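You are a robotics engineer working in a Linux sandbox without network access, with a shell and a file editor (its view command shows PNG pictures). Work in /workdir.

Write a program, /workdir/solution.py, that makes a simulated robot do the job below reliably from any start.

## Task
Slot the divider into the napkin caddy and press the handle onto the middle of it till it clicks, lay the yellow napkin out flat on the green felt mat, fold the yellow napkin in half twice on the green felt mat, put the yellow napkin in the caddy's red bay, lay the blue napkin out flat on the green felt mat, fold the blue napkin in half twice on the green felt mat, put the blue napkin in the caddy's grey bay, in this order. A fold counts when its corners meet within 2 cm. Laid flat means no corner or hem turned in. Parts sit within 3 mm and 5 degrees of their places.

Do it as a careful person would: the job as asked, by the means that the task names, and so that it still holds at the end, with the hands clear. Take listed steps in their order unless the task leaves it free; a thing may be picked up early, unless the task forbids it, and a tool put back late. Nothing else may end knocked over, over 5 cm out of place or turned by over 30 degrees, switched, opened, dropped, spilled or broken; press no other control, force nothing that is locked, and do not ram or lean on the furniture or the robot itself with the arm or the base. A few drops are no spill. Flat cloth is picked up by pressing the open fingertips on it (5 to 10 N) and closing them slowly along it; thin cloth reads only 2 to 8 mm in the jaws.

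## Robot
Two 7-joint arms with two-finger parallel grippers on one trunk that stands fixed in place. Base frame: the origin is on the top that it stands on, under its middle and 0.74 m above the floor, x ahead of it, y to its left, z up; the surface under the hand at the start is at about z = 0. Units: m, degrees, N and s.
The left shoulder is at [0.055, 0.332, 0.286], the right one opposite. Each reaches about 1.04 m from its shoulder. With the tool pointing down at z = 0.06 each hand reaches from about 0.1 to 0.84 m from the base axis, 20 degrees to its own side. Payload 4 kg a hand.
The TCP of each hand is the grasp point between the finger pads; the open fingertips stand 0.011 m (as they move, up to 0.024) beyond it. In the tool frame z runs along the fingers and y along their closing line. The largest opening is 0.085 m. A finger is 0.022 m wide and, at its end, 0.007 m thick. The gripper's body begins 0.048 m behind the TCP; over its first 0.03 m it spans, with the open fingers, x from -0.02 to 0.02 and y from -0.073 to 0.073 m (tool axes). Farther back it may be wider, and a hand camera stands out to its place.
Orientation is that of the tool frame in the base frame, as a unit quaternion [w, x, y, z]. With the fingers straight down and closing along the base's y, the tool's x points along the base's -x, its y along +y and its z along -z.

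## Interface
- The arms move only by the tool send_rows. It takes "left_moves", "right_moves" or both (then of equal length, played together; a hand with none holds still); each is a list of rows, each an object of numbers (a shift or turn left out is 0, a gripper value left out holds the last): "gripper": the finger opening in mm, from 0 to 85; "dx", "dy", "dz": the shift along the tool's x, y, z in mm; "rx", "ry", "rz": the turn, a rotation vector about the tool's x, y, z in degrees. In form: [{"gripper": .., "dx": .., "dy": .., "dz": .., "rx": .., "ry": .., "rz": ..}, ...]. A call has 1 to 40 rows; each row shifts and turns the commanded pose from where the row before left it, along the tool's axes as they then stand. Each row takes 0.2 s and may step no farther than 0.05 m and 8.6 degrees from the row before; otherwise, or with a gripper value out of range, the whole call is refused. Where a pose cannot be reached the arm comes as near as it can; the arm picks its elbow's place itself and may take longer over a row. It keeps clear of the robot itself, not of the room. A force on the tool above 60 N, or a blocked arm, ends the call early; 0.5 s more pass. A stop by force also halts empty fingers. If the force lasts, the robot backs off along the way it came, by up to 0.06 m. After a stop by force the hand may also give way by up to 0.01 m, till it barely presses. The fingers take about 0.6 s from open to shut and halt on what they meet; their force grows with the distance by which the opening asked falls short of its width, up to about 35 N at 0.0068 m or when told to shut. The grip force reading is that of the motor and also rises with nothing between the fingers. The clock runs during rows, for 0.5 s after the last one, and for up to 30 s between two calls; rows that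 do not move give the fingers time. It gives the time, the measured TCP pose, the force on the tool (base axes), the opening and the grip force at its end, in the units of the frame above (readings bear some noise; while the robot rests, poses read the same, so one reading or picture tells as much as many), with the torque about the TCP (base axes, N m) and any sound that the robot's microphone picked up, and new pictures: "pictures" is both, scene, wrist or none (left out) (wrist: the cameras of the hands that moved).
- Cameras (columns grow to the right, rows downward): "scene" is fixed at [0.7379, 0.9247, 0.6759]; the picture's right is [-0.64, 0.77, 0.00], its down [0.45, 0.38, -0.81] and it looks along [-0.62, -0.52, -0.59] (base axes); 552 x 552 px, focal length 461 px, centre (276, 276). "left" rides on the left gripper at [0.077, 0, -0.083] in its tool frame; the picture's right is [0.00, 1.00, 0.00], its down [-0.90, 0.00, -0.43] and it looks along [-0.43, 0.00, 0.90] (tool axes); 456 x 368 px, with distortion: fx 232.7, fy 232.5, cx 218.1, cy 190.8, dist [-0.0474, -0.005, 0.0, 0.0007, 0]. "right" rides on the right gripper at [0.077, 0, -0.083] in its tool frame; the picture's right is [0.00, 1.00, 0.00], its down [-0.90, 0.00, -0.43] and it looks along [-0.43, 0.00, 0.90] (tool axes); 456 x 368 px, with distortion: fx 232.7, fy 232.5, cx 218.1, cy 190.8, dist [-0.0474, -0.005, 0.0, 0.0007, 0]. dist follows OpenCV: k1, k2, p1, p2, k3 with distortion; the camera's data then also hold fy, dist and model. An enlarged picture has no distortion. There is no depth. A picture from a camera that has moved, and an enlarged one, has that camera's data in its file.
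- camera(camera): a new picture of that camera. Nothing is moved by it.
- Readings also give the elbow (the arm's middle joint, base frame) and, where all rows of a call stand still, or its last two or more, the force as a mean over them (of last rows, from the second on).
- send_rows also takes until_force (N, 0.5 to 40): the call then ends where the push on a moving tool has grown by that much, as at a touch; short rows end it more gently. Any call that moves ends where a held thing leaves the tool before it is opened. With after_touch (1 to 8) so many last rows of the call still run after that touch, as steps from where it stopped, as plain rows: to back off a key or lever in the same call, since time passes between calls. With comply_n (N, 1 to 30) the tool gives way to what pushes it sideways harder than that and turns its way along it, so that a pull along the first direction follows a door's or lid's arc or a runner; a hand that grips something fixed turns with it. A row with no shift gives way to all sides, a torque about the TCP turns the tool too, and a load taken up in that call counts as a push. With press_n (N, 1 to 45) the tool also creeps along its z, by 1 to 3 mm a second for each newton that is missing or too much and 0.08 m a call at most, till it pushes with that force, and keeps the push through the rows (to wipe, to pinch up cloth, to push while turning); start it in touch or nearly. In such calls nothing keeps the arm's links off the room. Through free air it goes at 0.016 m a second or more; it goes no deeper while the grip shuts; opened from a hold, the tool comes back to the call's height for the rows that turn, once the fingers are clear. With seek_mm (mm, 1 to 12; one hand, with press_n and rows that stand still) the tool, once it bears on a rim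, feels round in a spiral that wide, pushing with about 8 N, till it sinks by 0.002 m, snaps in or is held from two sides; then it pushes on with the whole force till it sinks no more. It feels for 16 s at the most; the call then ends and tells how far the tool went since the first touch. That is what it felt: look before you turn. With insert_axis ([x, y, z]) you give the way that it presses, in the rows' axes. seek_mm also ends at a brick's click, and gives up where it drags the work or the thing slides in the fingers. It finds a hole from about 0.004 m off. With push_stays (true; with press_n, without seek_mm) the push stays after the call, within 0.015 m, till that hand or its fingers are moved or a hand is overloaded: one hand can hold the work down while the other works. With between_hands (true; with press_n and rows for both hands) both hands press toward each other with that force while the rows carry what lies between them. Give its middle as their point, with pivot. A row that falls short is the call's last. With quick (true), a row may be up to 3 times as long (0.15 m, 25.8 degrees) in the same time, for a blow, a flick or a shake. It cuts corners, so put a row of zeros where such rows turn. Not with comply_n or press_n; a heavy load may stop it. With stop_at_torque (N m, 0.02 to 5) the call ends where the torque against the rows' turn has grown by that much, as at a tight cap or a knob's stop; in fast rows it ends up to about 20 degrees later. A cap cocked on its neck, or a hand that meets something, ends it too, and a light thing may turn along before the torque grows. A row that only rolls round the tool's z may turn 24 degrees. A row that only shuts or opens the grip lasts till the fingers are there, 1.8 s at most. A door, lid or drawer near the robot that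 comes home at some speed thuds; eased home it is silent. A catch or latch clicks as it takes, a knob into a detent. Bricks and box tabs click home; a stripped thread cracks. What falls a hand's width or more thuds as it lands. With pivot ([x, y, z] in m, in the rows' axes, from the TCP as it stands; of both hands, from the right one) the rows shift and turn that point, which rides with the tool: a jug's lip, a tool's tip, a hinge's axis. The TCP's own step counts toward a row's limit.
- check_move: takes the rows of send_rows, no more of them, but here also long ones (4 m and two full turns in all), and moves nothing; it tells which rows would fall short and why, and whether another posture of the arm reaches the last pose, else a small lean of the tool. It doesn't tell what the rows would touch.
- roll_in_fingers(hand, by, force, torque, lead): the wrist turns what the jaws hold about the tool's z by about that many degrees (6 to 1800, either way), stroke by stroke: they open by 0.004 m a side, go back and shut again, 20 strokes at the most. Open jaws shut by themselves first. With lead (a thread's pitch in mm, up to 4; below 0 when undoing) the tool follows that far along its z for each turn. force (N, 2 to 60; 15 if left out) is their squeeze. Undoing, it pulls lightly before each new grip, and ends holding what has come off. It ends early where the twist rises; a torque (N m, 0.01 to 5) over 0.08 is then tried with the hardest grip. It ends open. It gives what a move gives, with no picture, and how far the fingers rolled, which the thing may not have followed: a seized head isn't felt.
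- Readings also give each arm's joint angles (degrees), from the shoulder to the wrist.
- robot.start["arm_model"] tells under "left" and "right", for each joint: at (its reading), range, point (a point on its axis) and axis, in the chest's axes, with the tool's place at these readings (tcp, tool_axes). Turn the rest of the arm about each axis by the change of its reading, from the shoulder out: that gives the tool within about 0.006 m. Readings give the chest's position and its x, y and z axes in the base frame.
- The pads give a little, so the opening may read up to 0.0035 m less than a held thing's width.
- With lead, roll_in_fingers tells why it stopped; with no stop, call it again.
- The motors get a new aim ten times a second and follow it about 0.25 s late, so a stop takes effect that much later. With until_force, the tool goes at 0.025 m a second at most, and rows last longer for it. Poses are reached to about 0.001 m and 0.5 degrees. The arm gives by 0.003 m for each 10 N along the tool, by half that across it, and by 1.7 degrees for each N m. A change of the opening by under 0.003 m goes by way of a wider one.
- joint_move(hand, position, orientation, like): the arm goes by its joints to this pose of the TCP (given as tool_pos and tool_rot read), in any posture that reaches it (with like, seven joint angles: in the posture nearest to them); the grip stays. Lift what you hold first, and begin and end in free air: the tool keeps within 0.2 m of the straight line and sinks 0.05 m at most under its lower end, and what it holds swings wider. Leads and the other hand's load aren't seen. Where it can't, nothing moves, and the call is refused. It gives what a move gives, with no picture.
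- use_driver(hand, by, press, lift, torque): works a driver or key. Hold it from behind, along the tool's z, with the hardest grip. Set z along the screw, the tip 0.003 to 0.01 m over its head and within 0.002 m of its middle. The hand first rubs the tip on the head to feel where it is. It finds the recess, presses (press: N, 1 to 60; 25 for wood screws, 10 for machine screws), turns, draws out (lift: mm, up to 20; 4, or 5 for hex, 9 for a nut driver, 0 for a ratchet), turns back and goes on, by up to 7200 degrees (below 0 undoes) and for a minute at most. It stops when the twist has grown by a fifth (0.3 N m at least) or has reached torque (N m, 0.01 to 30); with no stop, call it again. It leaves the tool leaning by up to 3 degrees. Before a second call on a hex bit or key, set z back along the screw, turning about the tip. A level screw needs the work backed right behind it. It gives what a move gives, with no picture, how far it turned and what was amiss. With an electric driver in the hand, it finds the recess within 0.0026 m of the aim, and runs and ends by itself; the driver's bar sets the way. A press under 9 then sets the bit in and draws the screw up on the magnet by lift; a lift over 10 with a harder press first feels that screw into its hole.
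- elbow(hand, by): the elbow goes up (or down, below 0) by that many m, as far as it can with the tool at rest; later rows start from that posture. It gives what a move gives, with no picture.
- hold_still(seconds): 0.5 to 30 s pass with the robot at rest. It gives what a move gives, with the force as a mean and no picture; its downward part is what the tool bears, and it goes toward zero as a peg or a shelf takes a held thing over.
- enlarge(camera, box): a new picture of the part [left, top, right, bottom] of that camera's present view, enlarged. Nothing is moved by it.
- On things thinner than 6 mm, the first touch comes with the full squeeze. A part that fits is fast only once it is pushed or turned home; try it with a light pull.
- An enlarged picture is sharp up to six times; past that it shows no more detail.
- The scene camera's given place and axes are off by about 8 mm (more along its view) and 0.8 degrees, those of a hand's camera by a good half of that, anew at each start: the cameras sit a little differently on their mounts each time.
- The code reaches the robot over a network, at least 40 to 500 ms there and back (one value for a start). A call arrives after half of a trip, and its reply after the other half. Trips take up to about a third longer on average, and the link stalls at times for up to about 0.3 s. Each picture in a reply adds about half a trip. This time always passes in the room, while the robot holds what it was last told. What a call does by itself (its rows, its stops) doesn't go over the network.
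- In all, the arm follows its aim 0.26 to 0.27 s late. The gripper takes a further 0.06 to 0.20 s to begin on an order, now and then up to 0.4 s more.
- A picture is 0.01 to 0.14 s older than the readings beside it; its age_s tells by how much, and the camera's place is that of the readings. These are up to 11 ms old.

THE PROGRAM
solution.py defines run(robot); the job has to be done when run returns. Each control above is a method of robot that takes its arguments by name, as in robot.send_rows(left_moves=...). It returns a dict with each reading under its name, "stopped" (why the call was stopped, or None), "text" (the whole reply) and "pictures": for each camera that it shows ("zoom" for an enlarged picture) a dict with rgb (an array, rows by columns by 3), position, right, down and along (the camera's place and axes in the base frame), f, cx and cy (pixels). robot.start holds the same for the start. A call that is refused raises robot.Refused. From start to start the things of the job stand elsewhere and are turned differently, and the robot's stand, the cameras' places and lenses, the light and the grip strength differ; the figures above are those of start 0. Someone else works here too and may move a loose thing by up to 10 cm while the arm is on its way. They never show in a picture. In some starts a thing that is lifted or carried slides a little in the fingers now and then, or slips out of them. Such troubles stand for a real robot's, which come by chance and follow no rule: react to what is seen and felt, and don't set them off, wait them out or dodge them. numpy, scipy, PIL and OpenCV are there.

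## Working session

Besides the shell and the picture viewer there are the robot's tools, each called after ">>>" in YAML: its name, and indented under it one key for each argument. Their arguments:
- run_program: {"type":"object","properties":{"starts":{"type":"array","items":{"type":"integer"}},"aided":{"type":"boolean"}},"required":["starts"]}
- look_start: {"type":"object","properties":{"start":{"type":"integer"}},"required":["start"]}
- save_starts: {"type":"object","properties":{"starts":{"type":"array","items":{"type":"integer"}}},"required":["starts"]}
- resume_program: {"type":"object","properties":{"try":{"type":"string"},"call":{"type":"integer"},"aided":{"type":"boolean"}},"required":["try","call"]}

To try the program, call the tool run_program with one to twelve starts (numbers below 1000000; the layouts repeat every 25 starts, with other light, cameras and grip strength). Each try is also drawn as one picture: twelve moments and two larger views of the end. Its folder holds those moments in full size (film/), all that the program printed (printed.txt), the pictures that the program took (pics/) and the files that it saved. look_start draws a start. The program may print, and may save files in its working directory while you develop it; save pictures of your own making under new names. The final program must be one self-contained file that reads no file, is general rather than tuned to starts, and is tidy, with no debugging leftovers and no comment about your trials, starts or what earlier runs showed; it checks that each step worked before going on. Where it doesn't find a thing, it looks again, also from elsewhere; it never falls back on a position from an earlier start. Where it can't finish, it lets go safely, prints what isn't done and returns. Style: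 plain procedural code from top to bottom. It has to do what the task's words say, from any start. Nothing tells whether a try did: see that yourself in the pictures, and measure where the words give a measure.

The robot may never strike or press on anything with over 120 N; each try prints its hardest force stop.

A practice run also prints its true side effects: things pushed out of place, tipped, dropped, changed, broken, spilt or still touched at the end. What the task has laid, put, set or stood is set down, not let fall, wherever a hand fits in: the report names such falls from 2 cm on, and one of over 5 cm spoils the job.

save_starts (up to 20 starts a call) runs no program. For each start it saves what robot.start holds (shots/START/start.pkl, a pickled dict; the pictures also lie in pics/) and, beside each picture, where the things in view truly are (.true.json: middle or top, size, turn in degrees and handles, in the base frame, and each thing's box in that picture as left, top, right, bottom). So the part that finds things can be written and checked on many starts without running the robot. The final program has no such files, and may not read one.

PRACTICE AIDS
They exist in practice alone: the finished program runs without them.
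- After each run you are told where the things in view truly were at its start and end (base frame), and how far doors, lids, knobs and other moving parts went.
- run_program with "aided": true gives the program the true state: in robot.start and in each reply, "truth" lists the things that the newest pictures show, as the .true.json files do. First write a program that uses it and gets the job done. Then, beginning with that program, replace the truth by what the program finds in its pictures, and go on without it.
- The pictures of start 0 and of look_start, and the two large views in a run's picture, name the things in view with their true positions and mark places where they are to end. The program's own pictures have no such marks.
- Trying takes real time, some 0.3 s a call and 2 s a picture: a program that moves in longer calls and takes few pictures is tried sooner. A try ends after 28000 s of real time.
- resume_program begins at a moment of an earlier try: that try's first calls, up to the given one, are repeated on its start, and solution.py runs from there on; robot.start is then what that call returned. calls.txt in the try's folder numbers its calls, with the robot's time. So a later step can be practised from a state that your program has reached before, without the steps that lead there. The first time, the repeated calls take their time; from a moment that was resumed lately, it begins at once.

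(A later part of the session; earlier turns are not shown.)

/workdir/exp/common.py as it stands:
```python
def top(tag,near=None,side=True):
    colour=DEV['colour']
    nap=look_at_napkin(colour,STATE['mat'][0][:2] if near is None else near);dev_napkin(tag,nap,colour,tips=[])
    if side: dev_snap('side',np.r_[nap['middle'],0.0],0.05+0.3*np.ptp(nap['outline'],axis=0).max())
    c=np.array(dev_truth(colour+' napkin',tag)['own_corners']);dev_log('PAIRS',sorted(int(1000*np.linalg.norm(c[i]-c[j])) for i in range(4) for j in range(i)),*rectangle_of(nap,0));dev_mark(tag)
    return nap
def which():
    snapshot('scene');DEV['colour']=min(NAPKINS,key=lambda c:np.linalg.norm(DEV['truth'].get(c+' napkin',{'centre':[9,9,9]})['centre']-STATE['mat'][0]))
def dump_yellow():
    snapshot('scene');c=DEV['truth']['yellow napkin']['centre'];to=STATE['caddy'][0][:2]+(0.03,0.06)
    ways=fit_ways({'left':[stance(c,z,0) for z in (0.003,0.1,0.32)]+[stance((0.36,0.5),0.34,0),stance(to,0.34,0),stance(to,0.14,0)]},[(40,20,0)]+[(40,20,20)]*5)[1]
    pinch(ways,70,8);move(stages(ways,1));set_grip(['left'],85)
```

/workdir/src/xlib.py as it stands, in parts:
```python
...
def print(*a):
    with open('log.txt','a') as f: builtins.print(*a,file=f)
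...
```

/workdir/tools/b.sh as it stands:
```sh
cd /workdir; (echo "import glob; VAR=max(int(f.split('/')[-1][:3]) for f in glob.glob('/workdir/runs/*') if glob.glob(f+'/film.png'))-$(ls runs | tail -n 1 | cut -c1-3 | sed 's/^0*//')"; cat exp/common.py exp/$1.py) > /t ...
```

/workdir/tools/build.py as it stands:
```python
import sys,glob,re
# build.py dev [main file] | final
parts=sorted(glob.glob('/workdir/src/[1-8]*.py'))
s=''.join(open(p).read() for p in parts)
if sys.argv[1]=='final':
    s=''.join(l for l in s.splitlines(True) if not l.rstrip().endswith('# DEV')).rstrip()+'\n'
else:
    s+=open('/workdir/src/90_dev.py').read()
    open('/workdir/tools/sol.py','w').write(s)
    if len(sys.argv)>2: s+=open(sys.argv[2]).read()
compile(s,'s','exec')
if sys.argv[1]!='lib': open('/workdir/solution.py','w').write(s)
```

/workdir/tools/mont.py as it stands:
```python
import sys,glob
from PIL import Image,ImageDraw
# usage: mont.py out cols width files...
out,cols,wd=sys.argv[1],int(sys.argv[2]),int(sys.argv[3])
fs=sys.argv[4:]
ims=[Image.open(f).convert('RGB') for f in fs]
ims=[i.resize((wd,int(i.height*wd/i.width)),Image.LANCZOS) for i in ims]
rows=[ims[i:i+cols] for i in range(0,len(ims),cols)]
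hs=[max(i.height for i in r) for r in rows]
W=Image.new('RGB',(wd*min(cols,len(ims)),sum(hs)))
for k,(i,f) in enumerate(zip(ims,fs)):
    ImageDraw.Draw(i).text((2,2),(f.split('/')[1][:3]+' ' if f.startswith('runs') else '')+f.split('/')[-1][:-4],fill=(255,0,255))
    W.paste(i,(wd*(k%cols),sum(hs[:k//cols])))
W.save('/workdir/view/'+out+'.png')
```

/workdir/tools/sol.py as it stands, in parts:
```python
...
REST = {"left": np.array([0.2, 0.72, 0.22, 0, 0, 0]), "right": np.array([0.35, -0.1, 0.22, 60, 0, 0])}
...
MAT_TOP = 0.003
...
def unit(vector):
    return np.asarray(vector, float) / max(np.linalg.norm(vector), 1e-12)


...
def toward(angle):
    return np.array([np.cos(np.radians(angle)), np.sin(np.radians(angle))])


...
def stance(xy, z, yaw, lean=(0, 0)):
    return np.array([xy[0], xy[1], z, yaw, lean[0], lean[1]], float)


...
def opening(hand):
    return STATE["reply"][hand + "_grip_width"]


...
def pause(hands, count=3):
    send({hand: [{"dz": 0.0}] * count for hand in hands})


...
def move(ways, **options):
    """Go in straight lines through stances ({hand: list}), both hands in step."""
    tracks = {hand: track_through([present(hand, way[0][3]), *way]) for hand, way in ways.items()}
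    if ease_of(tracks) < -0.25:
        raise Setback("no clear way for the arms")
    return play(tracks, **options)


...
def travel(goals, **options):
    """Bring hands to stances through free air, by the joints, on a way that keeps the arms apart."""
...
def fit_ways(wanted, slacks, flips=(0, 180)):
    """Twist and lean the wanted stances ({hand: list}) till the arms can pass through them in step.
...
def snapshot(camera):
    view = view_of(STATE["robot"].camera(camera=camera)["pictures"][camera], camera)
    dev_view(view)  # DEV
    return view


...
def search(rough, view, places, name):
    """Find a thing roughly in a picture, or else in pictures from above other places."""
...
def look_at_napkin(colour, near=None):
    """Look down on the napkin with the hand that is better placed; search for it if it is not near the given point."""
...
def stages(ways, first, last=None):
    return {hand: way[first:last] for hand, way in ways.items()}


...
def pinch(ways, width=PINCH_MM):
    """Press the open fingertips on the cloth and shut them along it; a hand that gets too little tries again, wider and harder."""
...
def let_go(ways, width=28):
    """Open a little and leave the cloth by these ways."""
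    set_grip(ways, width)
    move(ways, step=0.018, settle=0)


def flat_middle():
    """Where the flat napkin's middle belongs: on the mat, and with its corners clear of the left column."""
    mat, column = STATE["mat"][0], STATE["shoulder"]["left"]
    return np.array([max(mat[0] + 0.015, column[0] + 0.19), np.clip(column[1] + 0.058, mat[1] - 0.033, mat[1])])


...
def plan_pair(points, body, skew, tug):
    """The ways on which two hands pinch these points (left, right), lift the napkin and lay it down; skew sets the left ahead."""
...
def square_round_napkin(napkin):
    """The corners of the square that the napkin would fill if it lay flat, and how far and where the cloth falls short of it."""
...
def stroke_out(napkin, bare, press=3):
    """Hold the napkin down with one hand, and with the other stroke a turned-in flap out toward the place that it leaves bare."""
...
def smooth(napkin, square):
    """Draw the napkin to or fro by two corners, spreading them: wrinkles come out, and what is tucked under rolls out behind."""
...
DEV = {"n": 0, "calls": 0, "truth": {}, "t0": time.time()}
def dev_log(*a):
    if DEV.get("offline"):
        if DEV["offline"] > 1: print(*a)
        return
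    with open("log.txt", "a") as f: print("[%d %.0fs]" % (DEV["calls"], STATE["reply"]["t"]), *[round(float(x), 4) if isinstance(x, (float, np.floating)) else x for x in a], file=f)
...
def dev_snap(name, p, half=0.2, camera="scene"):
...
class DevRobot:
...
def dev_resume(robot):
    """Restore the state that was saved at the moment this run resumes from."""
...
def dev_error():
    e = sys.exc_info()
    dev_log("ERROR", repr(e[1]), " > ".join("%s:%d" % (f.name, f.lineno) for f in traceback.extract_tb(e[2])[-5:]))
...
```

View /workdir/view/a.png

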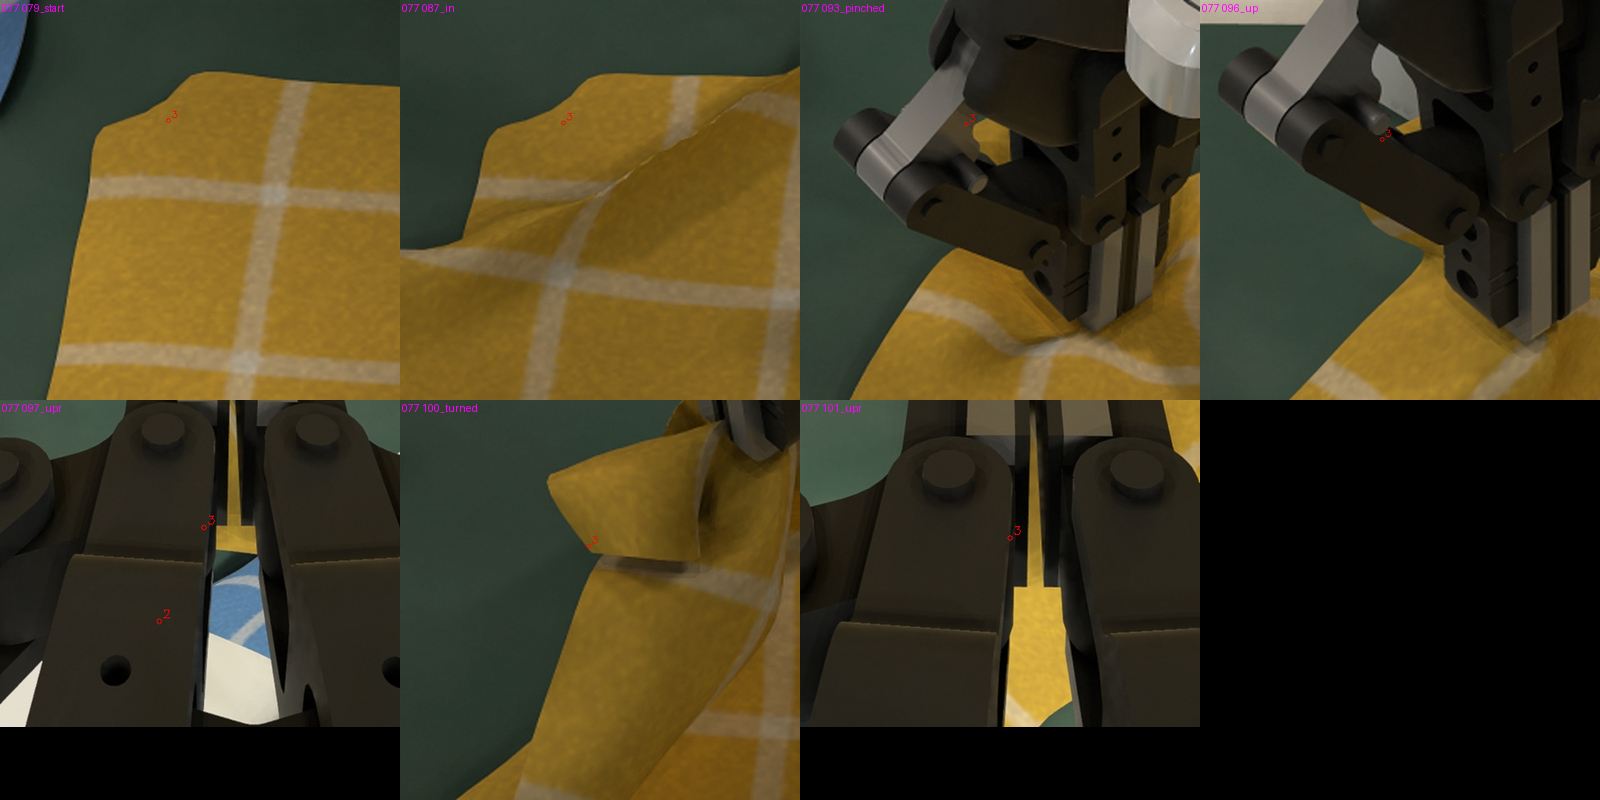

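```bash
cd /workdir && cat > /tmp/st2.py <<'EOF'
import re,glob
fs=[]
for n in ('067_start507','067_start520','071_start611','072_start704','072_start707','073_start808'):
    r='/workdir/runs/'+n
    for l in open(r+'/log.txt'):
        m=re.search(r'\[(\d+) .*share (\S+) gap (\S+)',l)
        if m and float(m.group(2))>.955 and 0.0135<float(m.group(3))<0.019: fs+=glob.glob(r+'/d/%03d_pick.png'%int(m.group(1)))
print(' '.join(fs))
EOF
python3 /tmp/st2.py | tr ' ' '\n' | cut -c15-; python3 tools/mont.py a 5 300 $(python3 /tmp/st2.py)
```

```text
071_start611/d/270_pick.png
071_start611/d/324_pick.png
072_start704/d/143_pick.png
072_start707/d/118_pick.png
073_start808/d/111_pick.png
073_start808/d/173_pick.png
```

View /workdir/view/a.png

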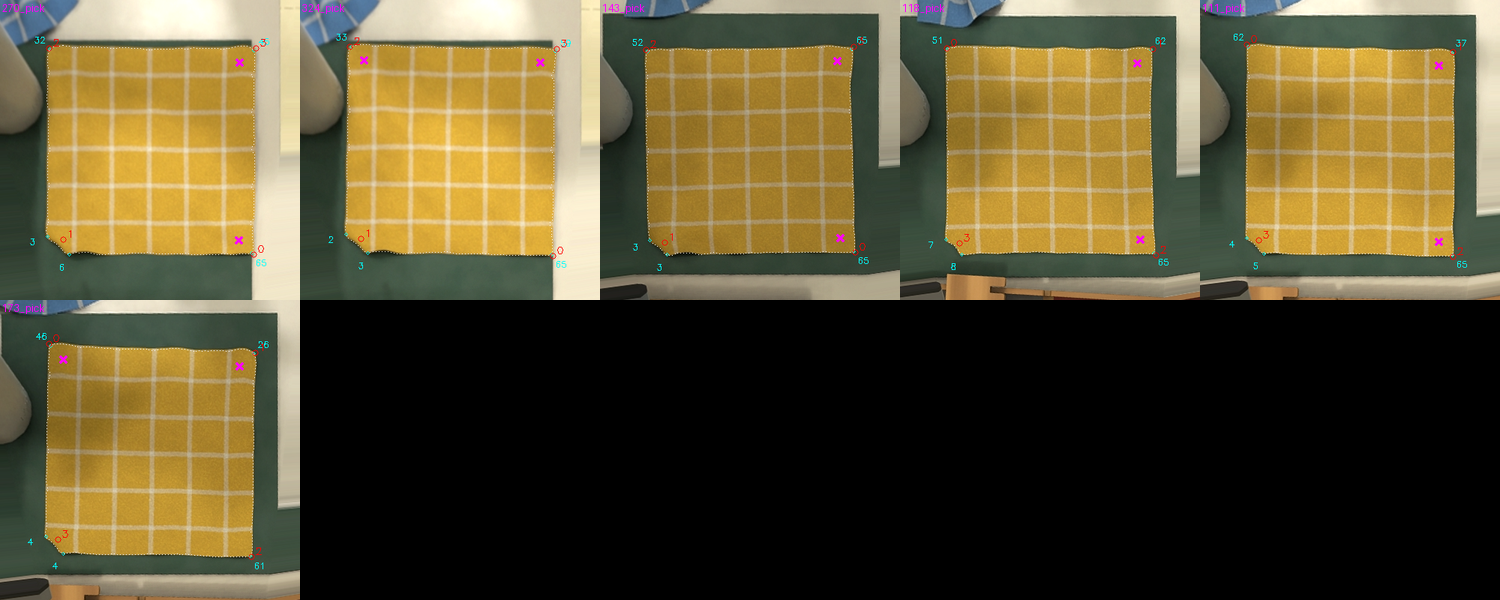

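```bash
cd /workdir && cat > exp/k.py <<'EOF'
def now(tag):
    snapshot('scene');c=np.array(DEV['truth']['yellow napkin']['own_corners']);dev_log(tag,(1000*(c[3]-c[0]-c[2]+c[1])).round(),c[3],opening('right'));dev_snap(tag,c[3],0.04);return c[3]
def run(robot):
    robot=DevRobot(robot);dev_resume(robot);DEV['colour']='yellow'
    try:
        snapshot('scene');c=np.array(DEV['truth']['yellow napkin']['own_corners'])[3,:2];inn=toward(42);crease=c-0.004*inn
        k='ABC'[VAR%3];d,yaw,width={'A':(0.04,42,44),'B':(0.03,132,44),'C':(0.014,42,44)}[k]
        g=crease+d*inn
        w=fit_ways({'right':[stance(g,z,yaw) for z in (MAT_TOP,0.05,0.012,0.08)]},[(10,20,0)]*4)[1]
        pinch(w);move(stages(w,1,2),step=0.02);now(k+'up');move(stages(w,2,3),step=0.02);let_go(stages(w,3),44);pause(['right']);now(k+'down')
    except Exception: dev_error()
EOF
bash tools/b.sh k
```

```text
04:13:49
```

>>> resume_program:
  try: "075_start931"
  call: 77
  aided: true

```text
start 931: the program ran to its end; ended at 262 s after 15 calls; force stops 0; side effects: none; picture: runs/078_start931/film.png
truly, at the start (base frame, m): napkin caddy middle [0.235, 0.677, 0.02], turned 93.0 degrees; caddy divider middle [0.15, 0.673, 0.044], turned 93.0 degrees; caddy handle middle [0.325, 0.682, 0.017], turned 103.0 degrees; yellow napkin middle [0.372, 0.165, 0.02], its own corners [[0.413, 0.069, 0.001], [0.431, 0.152, 0.001], [0.286, 0.242, 0.005], [0.305, 0.11, 0.001]], 30% lying open; green felt mat top [0.25, 0.375, 0.003], turned 90.0 degrees; caddy's red bay top [0.326, 0.682, 0.006], turned 93.0 degrees; blue napkin middle [0.127, 0.087, 0.017], its own corners [[0.132, 0.047, 0.001], [0.028, 0.117, 0.006], [0.069, 0.206, 0.005], [0.238, 0.091, 0.001]], 39% lying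 open; caddy's grey bay top [0.144, 0.673, 0.006], turned 93.0 degrees; teal sock middle [0.27, -0.11, 0.004], its own corners (two of the hem, then the upper outer ends) [[0.413, -0.142, 0.005], [0.276, -0.044, 0.005], [0.119, -0.122, 0.006], [0.147, -0.172, 0.007]], the middle of its top edge [0.299, -0.114, 0.001], 100% lying open; teal sock middle [0.27, -0.215, 0.004], its own corners (two of the hem, then the upper outer ends) [[0.413, -0.247, 0.005], [0.276, -0.149, 0.005], [0.119, -0.227, 0.006], [0.147, -0.277, 0.007]], the middle of its top edge [0.299, -0.219, 0.001], 100% lying open
truly, at the end (base frame, m): napkin caddy middle [0.235, 0.677, 0.02], turned 93.0 degrees; caddy divider middle [0.15, 0.673, 0.044], turned 93.0 degrees; caddy handle middle [0.145, 0.674, 0.058], turned 103.0 degrees; yellow napkin middle [0.268, 0.349, 0.006], its own corners [[0.39, 0.204, 0.004], [0.404, 0.478, 0.007], [0.13, 0.482, 0.004], [0.175, 0.23, 0.004]], 92% lying open; green felt mat top [0.25, 0.375, 0.003], turned 90.0 degrees; caddy's red bay top [0.326, 0.682, 0.006], turned 93.0 degrees; blue napkin middle [0.127, 0.087, 0.017], its own corners [[0.132, 0.047, 0.001], [0.028, 0.117, 0.006], [0.069, 0.206, 0.005], [0.238, 0.091, 0.001]], 39% lying open; caddy's grey bay top [0.144, 0.673, 0.006], turned 93.0 degrees; teal sock middle [0.27, -0.11, 0.004], its own corners (two of the hem, then the upper outer ends) [[0.413, -0.142, 0.005], [0.276, -0.044, 0.005], [0.119, -0.122, 0.006], [0.147, -0.172, 0.007]], the middle of its top edge [0.299, -0.114, 0.001], 100% lying open
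```

>>> resume_program:
  try: "075_start931"
  call: 77
  aided: true

```text
start 931: the program ran to its end; ended at 273 s after 19 calls; force stops 0; side effects: none; picture: runs/079_start931/film.png
truly, at the start (base frame, m): napkin caddy middle [0.235, 0.677, 0.02], turned 93.0 degrees; caddy divider middle [0.15, 0.673, 0.044], turned 93.0 degrees; caddy handle middle [0.325, 0.682, 0.017], turned 103.0 degrees; yellow napkin middle [0.372, 0.165, 0.02], its own corners [[0.413, 0.069, 0.001], [0.431, 0.152, 0.001], [0.286, 0.242, 0.005], [0.305, 0.11, 0.001]], 30% lying open; green felt mat top [0.25, 0.375, 0.003], turned 90.0 degrees; caddy's red bay top [0.326, 0.682, 0.006], turned 93.0 degrees; blue napkin middle [0.127, 0.087, 0.017], its own corners [[0.132, 0.047, 0.001], [0.028, 0.117, 0.006], [0.069, 0.206, 0.005], [0.238, 0.091, 0.001]], 39% lying open; caddy's grey bay top [0.144, 0.673, 0.006], turned 93.0 degrees; teal sock middle [0.27, -0.11, 0.004], its own corners (two of the hem, then the upper outer ends) [[0.413, -0.142, 0.005], [0.276, -0.044, 0.005], [0.119, -0.122, 0.006], [0.147, -0.172, 0.007]], the middle of its top edge [0.299, -0.114, 0.001], 100% lying open; teal sock middle [0.27, -0.215, 0.004], its own corners (two of the hem, then the upper outer ends) [[0.413, -0.247, 0.005], [0.276, -0.149, 0.005], [0.119, -0.227, 0.006], [0.147, -0.277, 0.007]], the middle of its top edge [0.299, -0.219, 0.001], 100% lying open
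truly, at the end (base frame, m): napkin caddy middle [0.235, 0.677, 0.02], turned 93.0 degrees; caddy divider middle [0.15, 0.673, 0.044], turned 93.0 degrees; caddy handle middle [0.145, 0.674, 0.058], turned 103.0 degrees; yellow napkin middle [0.248, 0.334, 0.005], its own corners [[0.375, 0.187, 0.003], [0.386, 0.458, 0.008], [0.116, 0.476, 0.004], [0.144, 0.253, 0.004]], 95% lying open; green felt mat top [0.25, 0.375, 0.003], turned 90.0 degrees; caddy's red bay top [0.326, 0.682, 0.006], turned 93.0 degrees; blue napkin middle [0.127, 0.087, 0.017], its own corners [[0.132, 0.047, 0.001], [0.028, 0.117, 0.006], [0.069, 0.206, 0.005], [0.238, 0.091, 0.001]], 39% lying open; caddy's grey bay top [0.144, 0.673, 0.006], turned 93.0 degrees; teal sock middle [0.27, -0.11, 0.004], its own corners (two of the hem, then the upper outer ends) [[0.413, -0.142, 0.005], [0.276, -0.044, 0.005], [0.119, -0.122, 0.006], [0.147, -0.172, 0.007]], the middle of its top edge [0.299, -0.114, 0.001], 100% lying open
```

>>> resume_program:
  try: "075_start931"
  call: 77
  aided: true

```text
start 931: the program ran to its end; ended at 261 s after 14 calls; force stops 0; side effects: none; picture: runs/080_start931/film.png
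truly, at the start (base frame, m): napkin caddy middle [0.235, 0.677, 0.02], turned 93.0 degrees; caddy divider middle [0.15, 0.673, 0.044], turned 93.0 degrees; caddy handle middle [0.325, 0.682, 0.017], turned 103.0 degrees; yellow napkin middle [0.372, 0.165, 0.02], its own corners [[0.413, 0.069, 0.001], [0.431, 0.152, 0.001], [0.286, 0.242, 0.005], [0.305, 0.11, 0.001]], 30% lying open; green felt mat top [0.25, 0.375, 0.003], turned 90.0 degrees; caddy's red bay top [0.326, 0.682, 0.006], turned 93.0 degrees; blue napkin middle [0.127, 0.087, 0.017], its own corners [[0.132, 0.047, 0.001], [0.028, 0.117, 0.006], [0.069, 0.206, 0.005], [0.238, 0.091, 0.001]], 39% lying open; caddy's grey bay top [0.144, 0.673, 0.006], turned 93.0 degrees; teal sock middle [0.27, -0.11, 0.004], its own corners (two of the hem, then the upper outer ends) [[0.413, -0.142, 0.005], [0.276, -0.044, 0.005], [0.119, -0.122, 0.006], [0.147, -0.172, 0.007]], the middle of its top edge [0.299, -0.114, 0.001], 100% lying open; teal sock middle [0.27, -0.215, 0.004], its own corners (two of the hem, then the upper outer ends) [[0.413, -0.247, 0.005], [0.276, -0.149, 0.005], [0.119, -0.227, 0.006], [0.147, -0.277, 0.007]], the middle of its top edge [0.299, -0.219, 0.001], 100% lying open
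truly, at the end (base frame, m): napkin caddy middle [0.235, 0.677, 0.02], turned 93.0 degrees; caddy divider middle [0.15, 0.673, 0.044], turned 93.0 degrees; caddy handle middle [0.145, 0.674, 0.058], turned 103.0 degrees; yellow napkin middle [0.258, 0.344, 0.005], its own corners [[0.384, 0.199, 0.004], [0.395, 0.474, 0.007], [0.121, 0.474, 0.004], [0.129, 0.23, 0.004]], 95% lying open; green felt mat top [0.25, 0.375, 0.003], turned 90.0 degrees; caddy's red bay top [0.326, 0.682, 0.006], turned 93.0 degrees; blue napkin middle [0.127, 0.087, 0.017], its own corners [[0.132, 0.047, 0.001], [0.028, 0.117, 0.006], [0.069, 0.206, 0.005], [0.238, 0.091, 0.001]], 39% lying open; caddy's grey bay top [0.144, 0.673, 0.006], turned 93.0 degrees; teal sock middle [0.27, -0.11, 0.004], its own corners (two of the hem, then the upper outer ends) [[0.413, -0.142, 0.005], [0.276, -0.044, 0.005], [0.119, -0.122, 0.006], [0.147, -0.172, 0.007]], the middle of its top edge [0.299, -0.114, 0.001], 100% lying open
```

```bash
cd /workdir; r=$(ls -d runs/* | tail -n 3); for x in $r; do tail -n +2 $x/log.txt | cut -c1-220; done; python3 tools/mont.py a 4 400 $(for x in $r; do ls $x/d/*.png; done)
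```

```text
[85 250s] Aup [41. 44.  7.] [0.157 0.251 0.008] 0.0015
[91 260s] Adown [59. 22.  3.] [0.175 0.23  0.004] 0.044
[82 242s] NOTE again 0.0
[89 261s] Bup [52. 57. 44.] [0.157 0.262 0.043] 0.002
[95 271s] Bdown [39. 48.  5.] [0.144 0.253 0.004] 0.0445
[84 248s] Cup [25. 39. 30.] [0.135 0.238 0.031] 0.0015
[90 259s] Cdown [19. 31.  3.] [0.129 0.23  0.004] 0.0443
```

View /workdir/view/a.png

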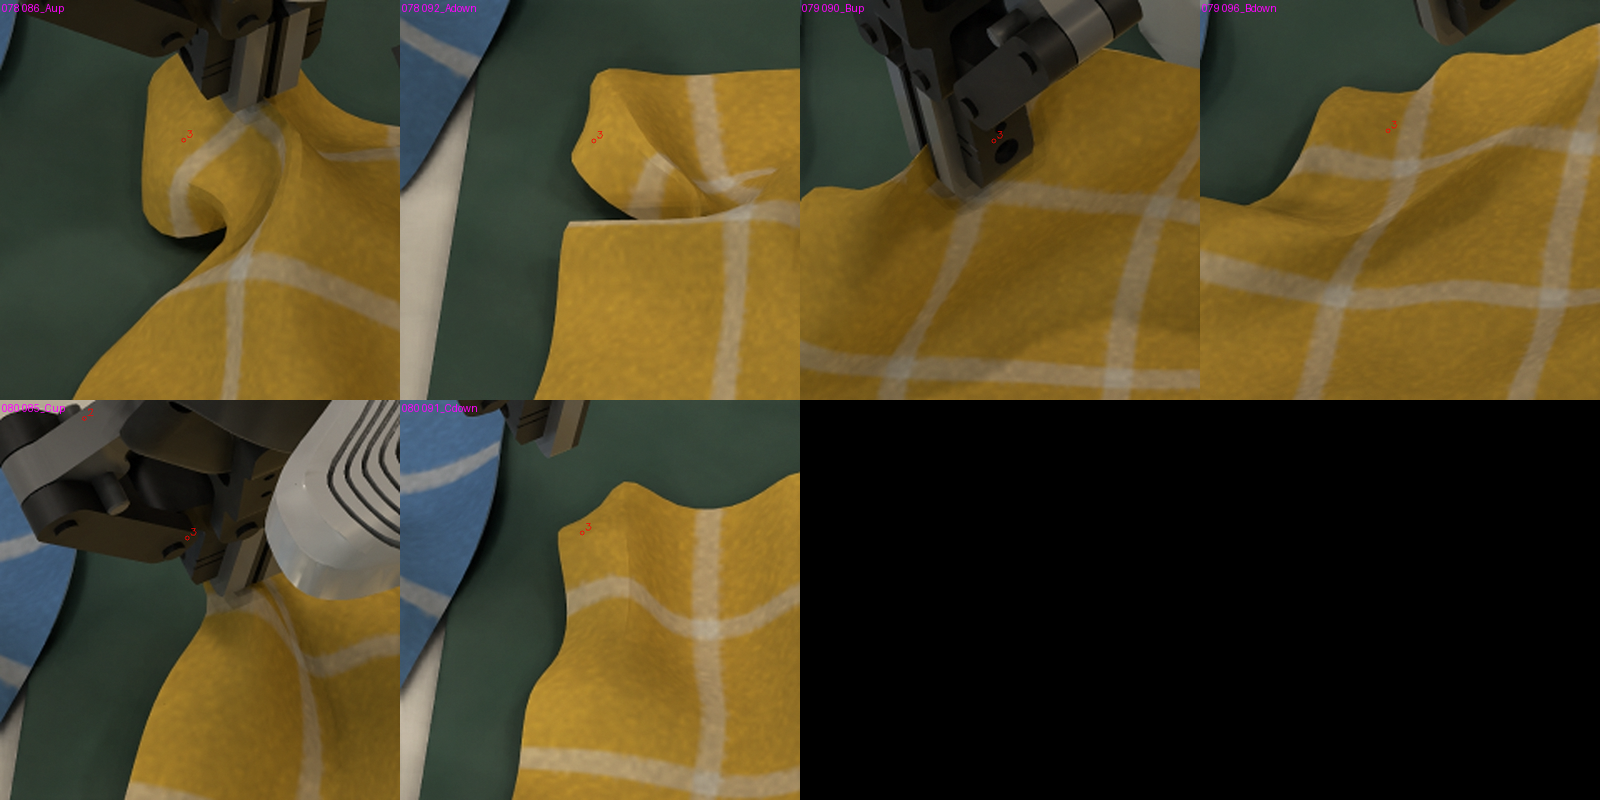

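```bash
cd /workdir && cat > exp/k.py <<'EOF'
def now(tag):
    snapshot('scene');c=np.array(DEV['truth']['yellow napkin']['own_corners']);dev_log(tag,(1000*(c[3]-c[0]-c[2]+c[1])).round(),c[3],opening('right'));dev_snap(tag,c[3],0.04);return c[3]
def run(robot):
    robot=DevRobot(robot);dev_resume(robot);DEV['colour']='yellow'
    try:
        snapshot('scene');C=np.array(DEV['truth']['yellow napkin']['own_corners'])[:,:2];c=C[3];inn=toward(42);crease=c-0.004*inn;m=C.mean(0)
        k='ABC'[VAR%3];G=[p+0.025*unit(m-p) for p in C]
        if k=='C':
            g=crease+0.05*inn
            w=fit_ways({'right':[stance(g+s*inn,z,132) for s,z in ((0,MAT_TOP),(0,0.06),(0.005,0.04),(0.05,0.012),(0.05,0.08))]},[(10,20,0)]*5)[1]
            pinch(w,50);move(stages(w,1,2),step=0.02);now(k+'up');move(stages(w,2,4),step=0.012);let_go(stages(w,4),30);pause(['right']);now(k+'down')
        else:
            ds=dev_snap
            def snap(name,*a):
                if name=='hang': now(k+'up')
                else: ds(name,*a)
            globals()['dev_snap']=snap
            cost,act=plan_pair([G[1],G[2]],m,0,False) if k=='A' else plan_pair([G[1],G[0]],m+(0.5,0),0,False)
            dev_log(cost);act();pause(['right']);travel(REST);now(k+'down')
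    except Exception: dev_error()
EOF
bash tools/b.sh k
```

```text
04:19:10
```

>>> resume_program:
  try: "075_start931"
  call: 77
  aided: true

```text
start 931: the program ran to its end; ended at 230 s after 1 calls; force stops 0; side effects: none; picture: runs/081_start931/film.png
truly, at the start (base frame, m): napkin caddy middle [0.235, 0.677, 0.02], turned 93.0 degrees; caddy divider middle [0.15, 0.673, 0.044], turned 93.0 degrees; caddy handle middle [0.325, 0.682, 0.017], turned 103.0 degrees; yellow napkin middle [0.372, 0.165, 0.02], its own corners [[0.413, 0.069, 0.001], [0.431, 0.152, 0.001], [0.286, 0.242, 0.005], [0.305, 0.11, 0.001]], 30% lying open; green felt mat top [0.25, 0.375, 0.003], turned 90.0 degrees; caddy's red bay top [0.326, 0.682, 0.006], turned 93.0 degrees; blue napkin middle [0.127, 0.087, 0.017], its own corners [[0.132, 0.047, 0.001], [0.028, 0.117, 0.006], [0.069, 0.206, 0.005], [0.238, 0.091, 0.001]], 39% lying open; caddy's grey bay top [0.144, 0.673, 0.006], turned 93.0 degrees; teal sock middle [0.27, -0.11, 0.004], its own corners (two of the hem, then the upper outer ends) [[0.413, -0.142, 0.005], [0.276, -0.044, 0.005], [0.119, -0.122, 0.006], [0.147, -0.172, 0.007]], the middle of its top edge [0.299, -0.114, 0.001], 100% lying open; teal sock middle [0.27, -0.215, 0.004], its own corners (two of the hem, then the upper outer ends) [[0.413, -0.247, 0.005], [0.276, -0.149, 0.005], [0.119, -0.227, 0.006], [0.147, -0.277, 0.007]], the middle of its top edge [0.299, -0.219, 0.001], 100% lying open
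truly, at the end (base frame, m): napkin caddy middle [0.235, 0.677, 0.02], turned 93.0 degrees; caddy divider middle [0.15, 0.673, 0.044], turned 93.0 degrees; caddy handle middle [0.145, 0.674, 0.058], turned 103.0 degrees; yellow napkin middle [0.272, 0.357, 0.004], its own corners [[0.404, 0.21, 0.004], [0.413, 0.484, 0.008], [0.141, 0.503, 0.004], [0.144, 0.244, 0.004]], 100% lying open; green felt mat top [0.25, 0.375, 0.003], turned 90.0 degrees; caddy's red bay top [0.326, 0.682, 0.006], turned 93.0 degrees; blue napkin middle [0.127, 0.087, 0.017], its own corners [[0.132, 0.047, 0.001], [0.028, 0.117, 0.006], [0.069, 0.206, 0.005], [0.238, 0.091, 0.001]], 39% lying open; caddy's grey bay top [0.144, 0.673, 0.006], turned 93.0 degrees; teal sock middle [0.27, -0.11, 0.004], its own corners (two of the hem, then the upper outer ends) [[0.413, -0.142, 0.005], [0.276, -0.044, 0.005], [0.119, -0.122, 0.006], [0.147, -0.172, 0.007]], the middle of its top edge [0.299, -0.114, 0.001], 100% lying open; teal sock middle [0.27, -0.215, 0.004], its own corners (two of the hem, then the upper outer ends) [[0.413, -0.247, 0.005], [0.276, -0.149, 0.005], [0.119, -0.227, 0.006], [0.147, -0.277, 0.007]], the middle of its top edge [0.299, -0.219, 0.001], 100% lying open
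```

>>> resume_program:
  try: "075_start931"
  call: 77
  aided: true

```text
start 931: the program ran to its end; ended at 272 s after 16 calls; force stops 0; side effects: none; picture: runs/082_start931/film.png
truly, at the start (base frame, m): napkin caddy middle [0.235, 0.677, 0.02], turned 93.0 degrees; caddy divider middle [0.15, 0.673, 0.044], turned 93.0 degrees; caddy handle middle [0.325, 0.682, 0.017], turned 103.0 degrees; yellow napkin middle [0.372, 0.165, 0.02], its own corners [[0.413, 0.069, 0.001], [0.431, 0.152, 0.001], [0.286, 0.242, 0.005], [0.305, 0.11, 0.001]], 30% lying open; green felt mat top [0.25, 0.375, 0.003], turned 90.0 degrees; caddy's red bay top [0.326, 0.682, 0.006], turned 93.0 degrees; blue napkin middle [0.127, 0.087, 0.017], its own corners [[0.132, 0.047, 0.001], [0.028, 0.117, 0.006], [0.069, 0.206, 0.005], [0.238, 0.091, 0.001]], 39% lying open; caddy's grey bay top [0.144, 0.673, 0.006], turned 93.0 degrees; teal sock middle [0.27, -0.11, 0.004], its own corners (two of the hem, then the upper outer ends) [[0.413, -0.142, 0.005], [0.276, -0.044, 0.005], [0.119, -0.122, 0.006], [0.147, -0.172, 0.007]], the middle of its top edge [0.299, -0.114, 0.001], 100% lying open; teal sock middle [0.27, -0.215, 0.004], its own corners (two of the hem, then the upper outer ends) [[0.413, -0.247, 0.005], [0.276, -0.149, 0.005], [0.119, -0.227, 0.006], [0.147, -0.277, 0.007]], the middle of its top edge [0.299, -0.219, 0.001], 100% lying open
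truly, at the end (base frame, m): napkin caddy middle [0.235, 0.677, 0.02], turned 93.0 degrees; caddy divider middle [0.15, 0.673, 0.044], turned 93.0 degrees; caddy handle middle [0.145, 0.674, 0.058], turned 103.0 degrees; yellow napkin middle [0.272, 0.367, 0.005], its own corners [[0.135, 0.231, 0.016], [0.146, 0.498, 0.019], [0.408, 0.505, 0.012], [0.397, 0.242, 0.014]], 97% lying open; green felt mat top [0.25, 0.375, 0.003], turned 90.0 degrees; caddy's red bay top [0.326, 0.682, 0.006], turned 93.0 degrees; blue napkin middle [0.127, 0.087, 0.017], its own corners [[0.132, 0.047, 0.001], [0.028, 0.117, 0.006], [0.069, 0.206, 0.005], [0.238, 0.091, 0.001]], 39% lying open; caddy's grey bay top [0.144, 0.673, 0.006], turned 93.0 degrees; teal sock middle [0.27, -0.11, 0.004], its own corners (two of the hem, then the upper outer ends) [[0.413, -0.142, 0.005], [0.276, -0.044, 0.005], [0.119, -0.122, 0.006], [0.147, -0.172, 0.007]], the middle of its top edge [0.299, -0.114, 0.001], 100% lying open; teal sock middle [0.27, -0.215, 0.004], its own corners (two of the hem, then the upper outer ends) [[0.413, -0.247, 0.005], [0.276, -0.149, 0.005], [0.119, -0.227, 0.006], [0.147, -0.277, 0.007]], the middle of its top edge [0.299, -0.219, 0.001], 100% lying open
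```

>>> resume_program:
  try: "075_start931"
  call: 77
  aided: true

```text
start 931: the program ran to its end; ended at 258 s after 15 calls; force stops 0; side effects: none; picture: runs/083_start931/film.png
truly, at the start (base frame, m): napkin caddy middle [0.235, 0.677, 0.02], turned 93.0 degrees; caddy divider middle [0.15, 0.673, 0.044], turned 93.0 degrees; caddy handle middle [0.325, 0.682, 0.017], turned 103.0 degrees; yellow napkin middle [0.372, 0.165, 0.02], its own corners [[0.413, 0.069, 0.001], [0.431, 0.152, 0.001], [0.286, 0.242, 0.005], [0.305, 0.11, 0.001]], 30% lying open; green felt mat top [0.25, 0.375, 0.003], turned 90.0 degrees; caddy's red bay top [0.326, 0.682, 0.006], turned 93.0 degrees; blue napkin middle [0.127, 0.087, 0.017], its own corners [[0.132, 0.047, 0.001], [0.028, 0.117, 0.006], [0.069, 0.206, 0.005], [0.238, 0.091, 0.001]], 39% lying open; caddy's grey bay top [0.144, 0.673, 0.006], turned 93.0 degrees; teal sock middle [0.27, -0.11, 0.004], its own corners (two of the hem, then the upper outer ends) [[0.413, -0.142, 0.005], [0.276, -0.044, 0.005], [0.119, -0.122, 0.006], [0.147, -0.172, 0.007]], the middle of its top edge [0.299, -0.114, 0.001], 100% lying open; teal sock middle [0.27, -0.215, 0.004], its own corners (two of the hem, then the upper outer ends) [[0.413, -0.247, 0.005], [0.276, -0.149, 0.005], [0.119, -0.227, 0.006], [0.147, -0.277, 0.007]], the middle of its top edge [0.299, -0.219, 0.001], 100% lying open
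truly, at the end (base frame, m): napkin caddy middle [0.235, 0.677, 0.02], turned 93.0 degrees; caddy divider middle [0.15, 0.673, 0.044], turned 93.0 degrees; caddy handle middle [0.145, 0.674, 0.058], turned 103.0 degrees; yellow napkin middle [0.261, 0.344, 0.006], its own corners [[0.387, 0.196, 0.004], [0.388, 0.47, 0.007], [0.115, 0.469, 0.004], [0.193, 0.278, 0.004]], 81% lying open; green felt mat top [0.25, 0.375, 0.003], turned 90.0 degrees; caddy's red bay top [0.326, 0.682, 0.006], turned 93.0 degrees; blue napkin middle [0.127, 0.087, 0.017], its own corners [[0.132, 0.047, 0.001], [0.028, 0.117, 0.006], [0.069, 0.206, 0.005], [0.238, 0.091, 0.001]], 39% lying open; caddy's grey bay top [0.144, 0.673, 0.006], turned 93.0 degrees; teal sock middle [0.27, -0.11, 0.004], its own corners (two of the hem, then the upper outer ends) [[0.413, -0.142, 0.005], [0.276, -0.044, 0.005], [0.119, -0.122, 0.006], [0.147, -0.172, 0.007]], the middle of its top edge [0.299, -0.114, 0.001], 100% lying open
```

```bash
cd /workdir; r=$(ls -d runs/* | tail -n 3); for x in $r; do tail -n +2 $x/log.txt | cut -c1-220; done; python3 tools/mont.py a 4 400 $(for x in $r; do ls $x/d/*.png; done)
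```

```text
[78 229s] inf
[78 229s] ERROR TypeError("argument of type 'NoneType' is not iterable") run:1980 > <lambda>:1336 > spread_by_pair:1341 > pinch:1283 > touch_down:1266
[78 229s] 7.3927
[85 252s] Bup [-19.  16.  21.] [0.507 0.249 0.06 ] 0.0025
[92 270s] Bdown [0. 4. 5.] [0.397 0.242 0.014] 0.0283
[85 246s] Cup [69. 73. 20.] [0.183 0.268 0.021] 0.002
[91 257s] Cdown [79. 83.  3.] [0.193 0.278 0.004] 0.0301ls: cannot access 'runs/081_start931/d/*.png': No such file or directory
```

View /workdir/view/a.png

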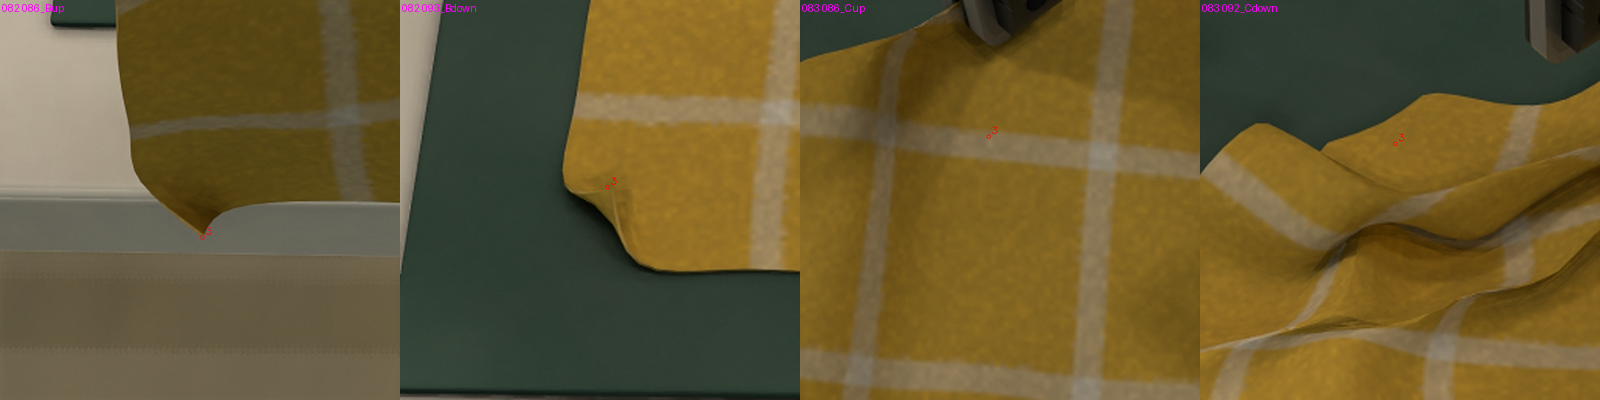

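```bash
cd /workdir && cat > exp/k.py <<'EOF'
def now(tag):
    snapshot('scene');c=np.array(DEV['truth']['yellow napkin']['own_corners']);dev_log(tag,(1000*(c[3]-c[0]-c[2]+c[1])).round(),c[3],opening('right'));dev_snap(tag,c[3],0.04);return c[3]
def run(robot):
    robot=DevRobot(robot);dev_resume(robot);DEV['colour']='yellow'
    try:
        snapshot('scene');C=np.array(DEV['truth']['yellow napkin']['own_corners'])[:,:2];c=C[3];inn=toward(42);crease=c-0.004*inn;m=C.mean(0)
        k='AB'[VAR%2];G=[p+0.025*unit(m-p) for p in C]
        cost,act=plan_pair([G[2],G[1]],m,0,False) if k=='A' else plan_pair([G[1],G[0]],m+(0.5,0),0,False)
        if k=='A':
            dev_log(cost);cost,act=plan_pair([G[2]+(0.015,0),G[3]+(0.025,0)],m,0,False)
        dev_log(cost);act()
        for i in range(3 if k=='B' else 1):
            nap=look_at_napkin('yellow',flat_middle());square,gap,bare=square_round_napkin(nap);dev_log('gap',gap,bare);c=now(k+'down')
            if k=='B' and i==0: stroke_out(nap,square[np.linalg.norm(square-c[:2],axis=1).argmin()])
            if i==1: smooth(nap,square)
    except Exception: dev_error()
EOF
bash tools/b.sh k
```

```text
04:23:46
```

>>> resume_program:
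  try: "075_start931"
  call: 77
  aided: true

```text
start 931: the program ran to its end; ended at 276 s after 16 calls; force stops 0; side effects: none; picture: runs/084_start931/film.png
truly, at the start (base frame, m): napkin caddy middle [0.235, 0.677, 0.02], turned 93.0 degrees; caddy divider middle [0.15, 0.673, 0.044], turned 93.0 degrees; caddy handle middle [0.325, 0.682, 0.017], turned 103.0 degrees; yellow napkin middle [0.372, 0.165, 0.02], its own corners [[0.413, 0.069, 0.001], [0.431, 0.152, 0.001], [0.286, 0.242, 0.005], [0.305, 0.11, 0.001]], 30% lying open; green felt mat top [0.25, 0.375, 0.003], turned 90.0 degrees; caddy's red bay top [0.326, 0.682, 0.006], turned 93.0 degrees; blue napkin middle [0.127, 0.087, 0.017], its own corners [[0.132, 0.047, 0.001], [0.028, 0.117, 0.006], [0.069, 0.206, 0.005], [0.238, 0.091, 0.001]], 39% lying open; caddy's grey bay top [0.144, 0.673, 0.006], turned 93.0 degrees; teal sock middle [0.27, -0.11, 0.004], its own corners (two of the hem, then the upper outer ends) [[0.413, -0.142, 0.005], [0.276, -0.044, 0.005], [0.119, -0.122, 0.006], [0.147, -0.172, 0.007]], the middle of its top edge [0.299, -0.114, 0.001], 100% lying open; teal sock middle [0.27, -0.215, 0.004], its own corners (two of the hem, then the upper outer ends) [[0.413, -0.247, 0.005], [0.276, -0.149, 0.005], [0.119, -0.227, 0.006], [0.147, -0.277, 0.007]], the middle of its top edge [0.299, -0.219, 0.001], 100% lying open
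truly, at the end (base frame, m): napkin caddy middle [0.235, 0.677, 0.02], turned 93.0 degrees; caddy divider middle [0.15, 0.673, 0.044], turned 93.0 degrees; caddy handle middle [0.145, 0.674, 0.058], turned 103.0 degrees; yellow napkin middle [0.239, 0.332, 0.006], its own corners [[0.341, 0.171, 0.001], [0.382, 0.442, 0.006], [0.138, 0.487, 0.004], [0.195, 0.265, 0.015]], 81% lying open; green felt mat top [0.25, 0.375, 0.003], turned 90.0 degrees; caddy's red bay top [0.326, 0.682, 0.006], turned 93.0 degrees; blue napkin middle [0.127, 0.087, 0.017], its own corners [[0.132, 0.047, 0.001], [0.028, 0.117, 0.006], [0.069, 0.206, 0.005], [0.238, 0.091, 0.001]], 39% lying open; teal sock middle [0.27, -0.11, 0.004], its own corners (two of the hem, then the upper outer ends) [[0.413, -0.142, 0.005], [0.276, -0.044, 0.005], [0.119, -0.122, 0.006], [0.147, -0.172, 0.007]], the middle of its top edge [0.299, -0.114, 0.001], 100% lying open; teal sock middle [0.27, -0.215, 0.004], its own corners (two of the hem, then the upper outer ends) [[0.413, -0.247, 0.005], [0.276, -0.149, 0.005], [0.119, -0.227, 0.006], [0.147, -0.277, 0.007]], the middle of its top edge [0.299, -0.219, 0.001], 100% lying open
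```

>>> resume_program:
  try: "075_start931"
  call: 77
  aided: true

```text
start 931: the program ran to its end; ended at 326 s after 40 calls; force stops 0; side effects: none; picture: runs/085_start931/film.png
truly, at the start (base frame, m): napkin caddy middle [0.235, 0.677, 0.02], turned 93.0 degrees; caddy divider middle [0.15, 0.673, 0.044], turned 93.0 degrees; caddy handle middle [0.325, 0.682, 0.017], turned 103.0 degrees; yellow napkin middle [0.372, 0.165, 0.02], its own corners [[0.413, 0.069, 0.001], [0.431, 0.152, 0.001], [0.286, 0.242, 0.005], [0.305, 0.11, 0.001]], 30% lying open; green felt mat top [0.25, 0.375, 0.003], turned 90.0 degrees; caddy's red bay top [0.326, 0.682, 0.006], turned 93.0 degrees; blue napkin middle [0.127, 0.087, 0.017], its own corners [[0.132, 0.047, 0.001], [0.028, 0.117, 0.006], [0.069, 0.206, 0.005], [0.238, 0.091, 0.001]], 39% lying open; caddy's grey bay top [0.144, 0.673, 0.006], turned 93.0 degrees; teal sock middle [0.27, -0.11, 0.004], its own corners (two of the hem, then the upper outer ends) [[0.413, -0.142, 0.005], [0.276, -0.044, 0.005], [0.119, -0.122, 0.006], [0.147, -0.172, 0.007]], the middle of its top edge [0.299, -0.114, 0.001], 100% lying open; teal sock middle [0.27, -0.215, 0.004], its own corners (two of the hem, then the upper outer ends) [[0.413, -0.247, 0.005], [0.276, -0.149, 0.005], [0.119, -0.227, 0.006], [0.147, -0.277, 0.007]], the middle of its top edge [0.299, -0.219, 0.001], 100% lying open
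truly, at the end (base frame, m): napkin caddy middle [0.235, 0.677, 0.02], turned 93.0 degrees; caddy divider middle [0.15, 0.673, 0.044], turned 93.0 degrees; caddy handle middle [0.145, 0.674, 0.058], turned 103.0 degrees; yellow napkin middle [0.327, 0.372, 0.004], its own corners [[0.193, 0.227, 0.004], [0.193, 0.503, 0.017], [0.463, 0.507, 0.005], [0.466, 0.246, 0.011]], 98% lying open; green felt mat top [0.25, 0.375, 0.003], turned 90.0 degrees; caddy's red bay top [0.326, 0.682, 0.006], turned 93.0 degrees; blue napkin middle [0.127, 0.087, 0.017], its own corners [[0.132, 0.047, 0.001], [0.028, 0.117, 0.006], [0.069, 0.206, 0.005], [0.238, 0.091, 0.001]], 39% lying open; caddy's grey bay top [0.144, 0.673, 0.006], turned 93.0 degrees; teal sock middle [0.27, -0.11, 0.004], its own corners (two of the hem, then the upper outer ends) [[0.413, -0.142, 0.005], [0.276, -0.044, 0.005], [0.119, -0.122, 0.006], [0.147, -0.172, 0.007]], the middle of its top edge [0.299, -0.114, 0.001], 100% lying open; teal sock middle [0.27, -0.215, 0.004], its own corners (two of the hem, then the upper outer ends) [[0.413, -0.247, 0.005], [0.276, -0.149, 0.005], [0.119, -0.227, 0.006], [0.147, -0.277, 0.007]], the middle of its top edge [0.299, -0.219, 0.001], 100% lying open
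```

```bash
cd /workdir; r=$(ls -d runs/* | tail -n 2); for x in $r; do tail -n +2 $x/log.txt | cut -c1-220; done; python3 tools/mont.py a 4 300 $(for x in $r; do ls $x/d/*down.png; done)
```

```text
[78 229s] inf
[78 229s] 11.2214
[91 272s] gap 0.0856 [0.0753 0.2301]
[92 272s] Adown [98. 49. 16.] [0.195 0.265 0.015] 0.085
[78 229s] 7.3927
[91 269s] gap 0.0117 [0.4088 0.2302]
[92 269s] Bdown [-1.  4.  4.] [0.397 0.242 0.014] 0.0849
[93 269s] slide 0.3076 3
[103 293s] gap 0.0077 [0.4026 0.5062]
[104 293s] Bdown [4. 9. 8.] [0.421 0.232 0.013] 0.0848
[105 293s] slide 0.4243 3.5
[115 322s] gap 0.0084 [0.4434 0.2377]
[116 322s] Bdown [ 3. 15. 19.] [0.466 0.246 0.011] 0.0852
```

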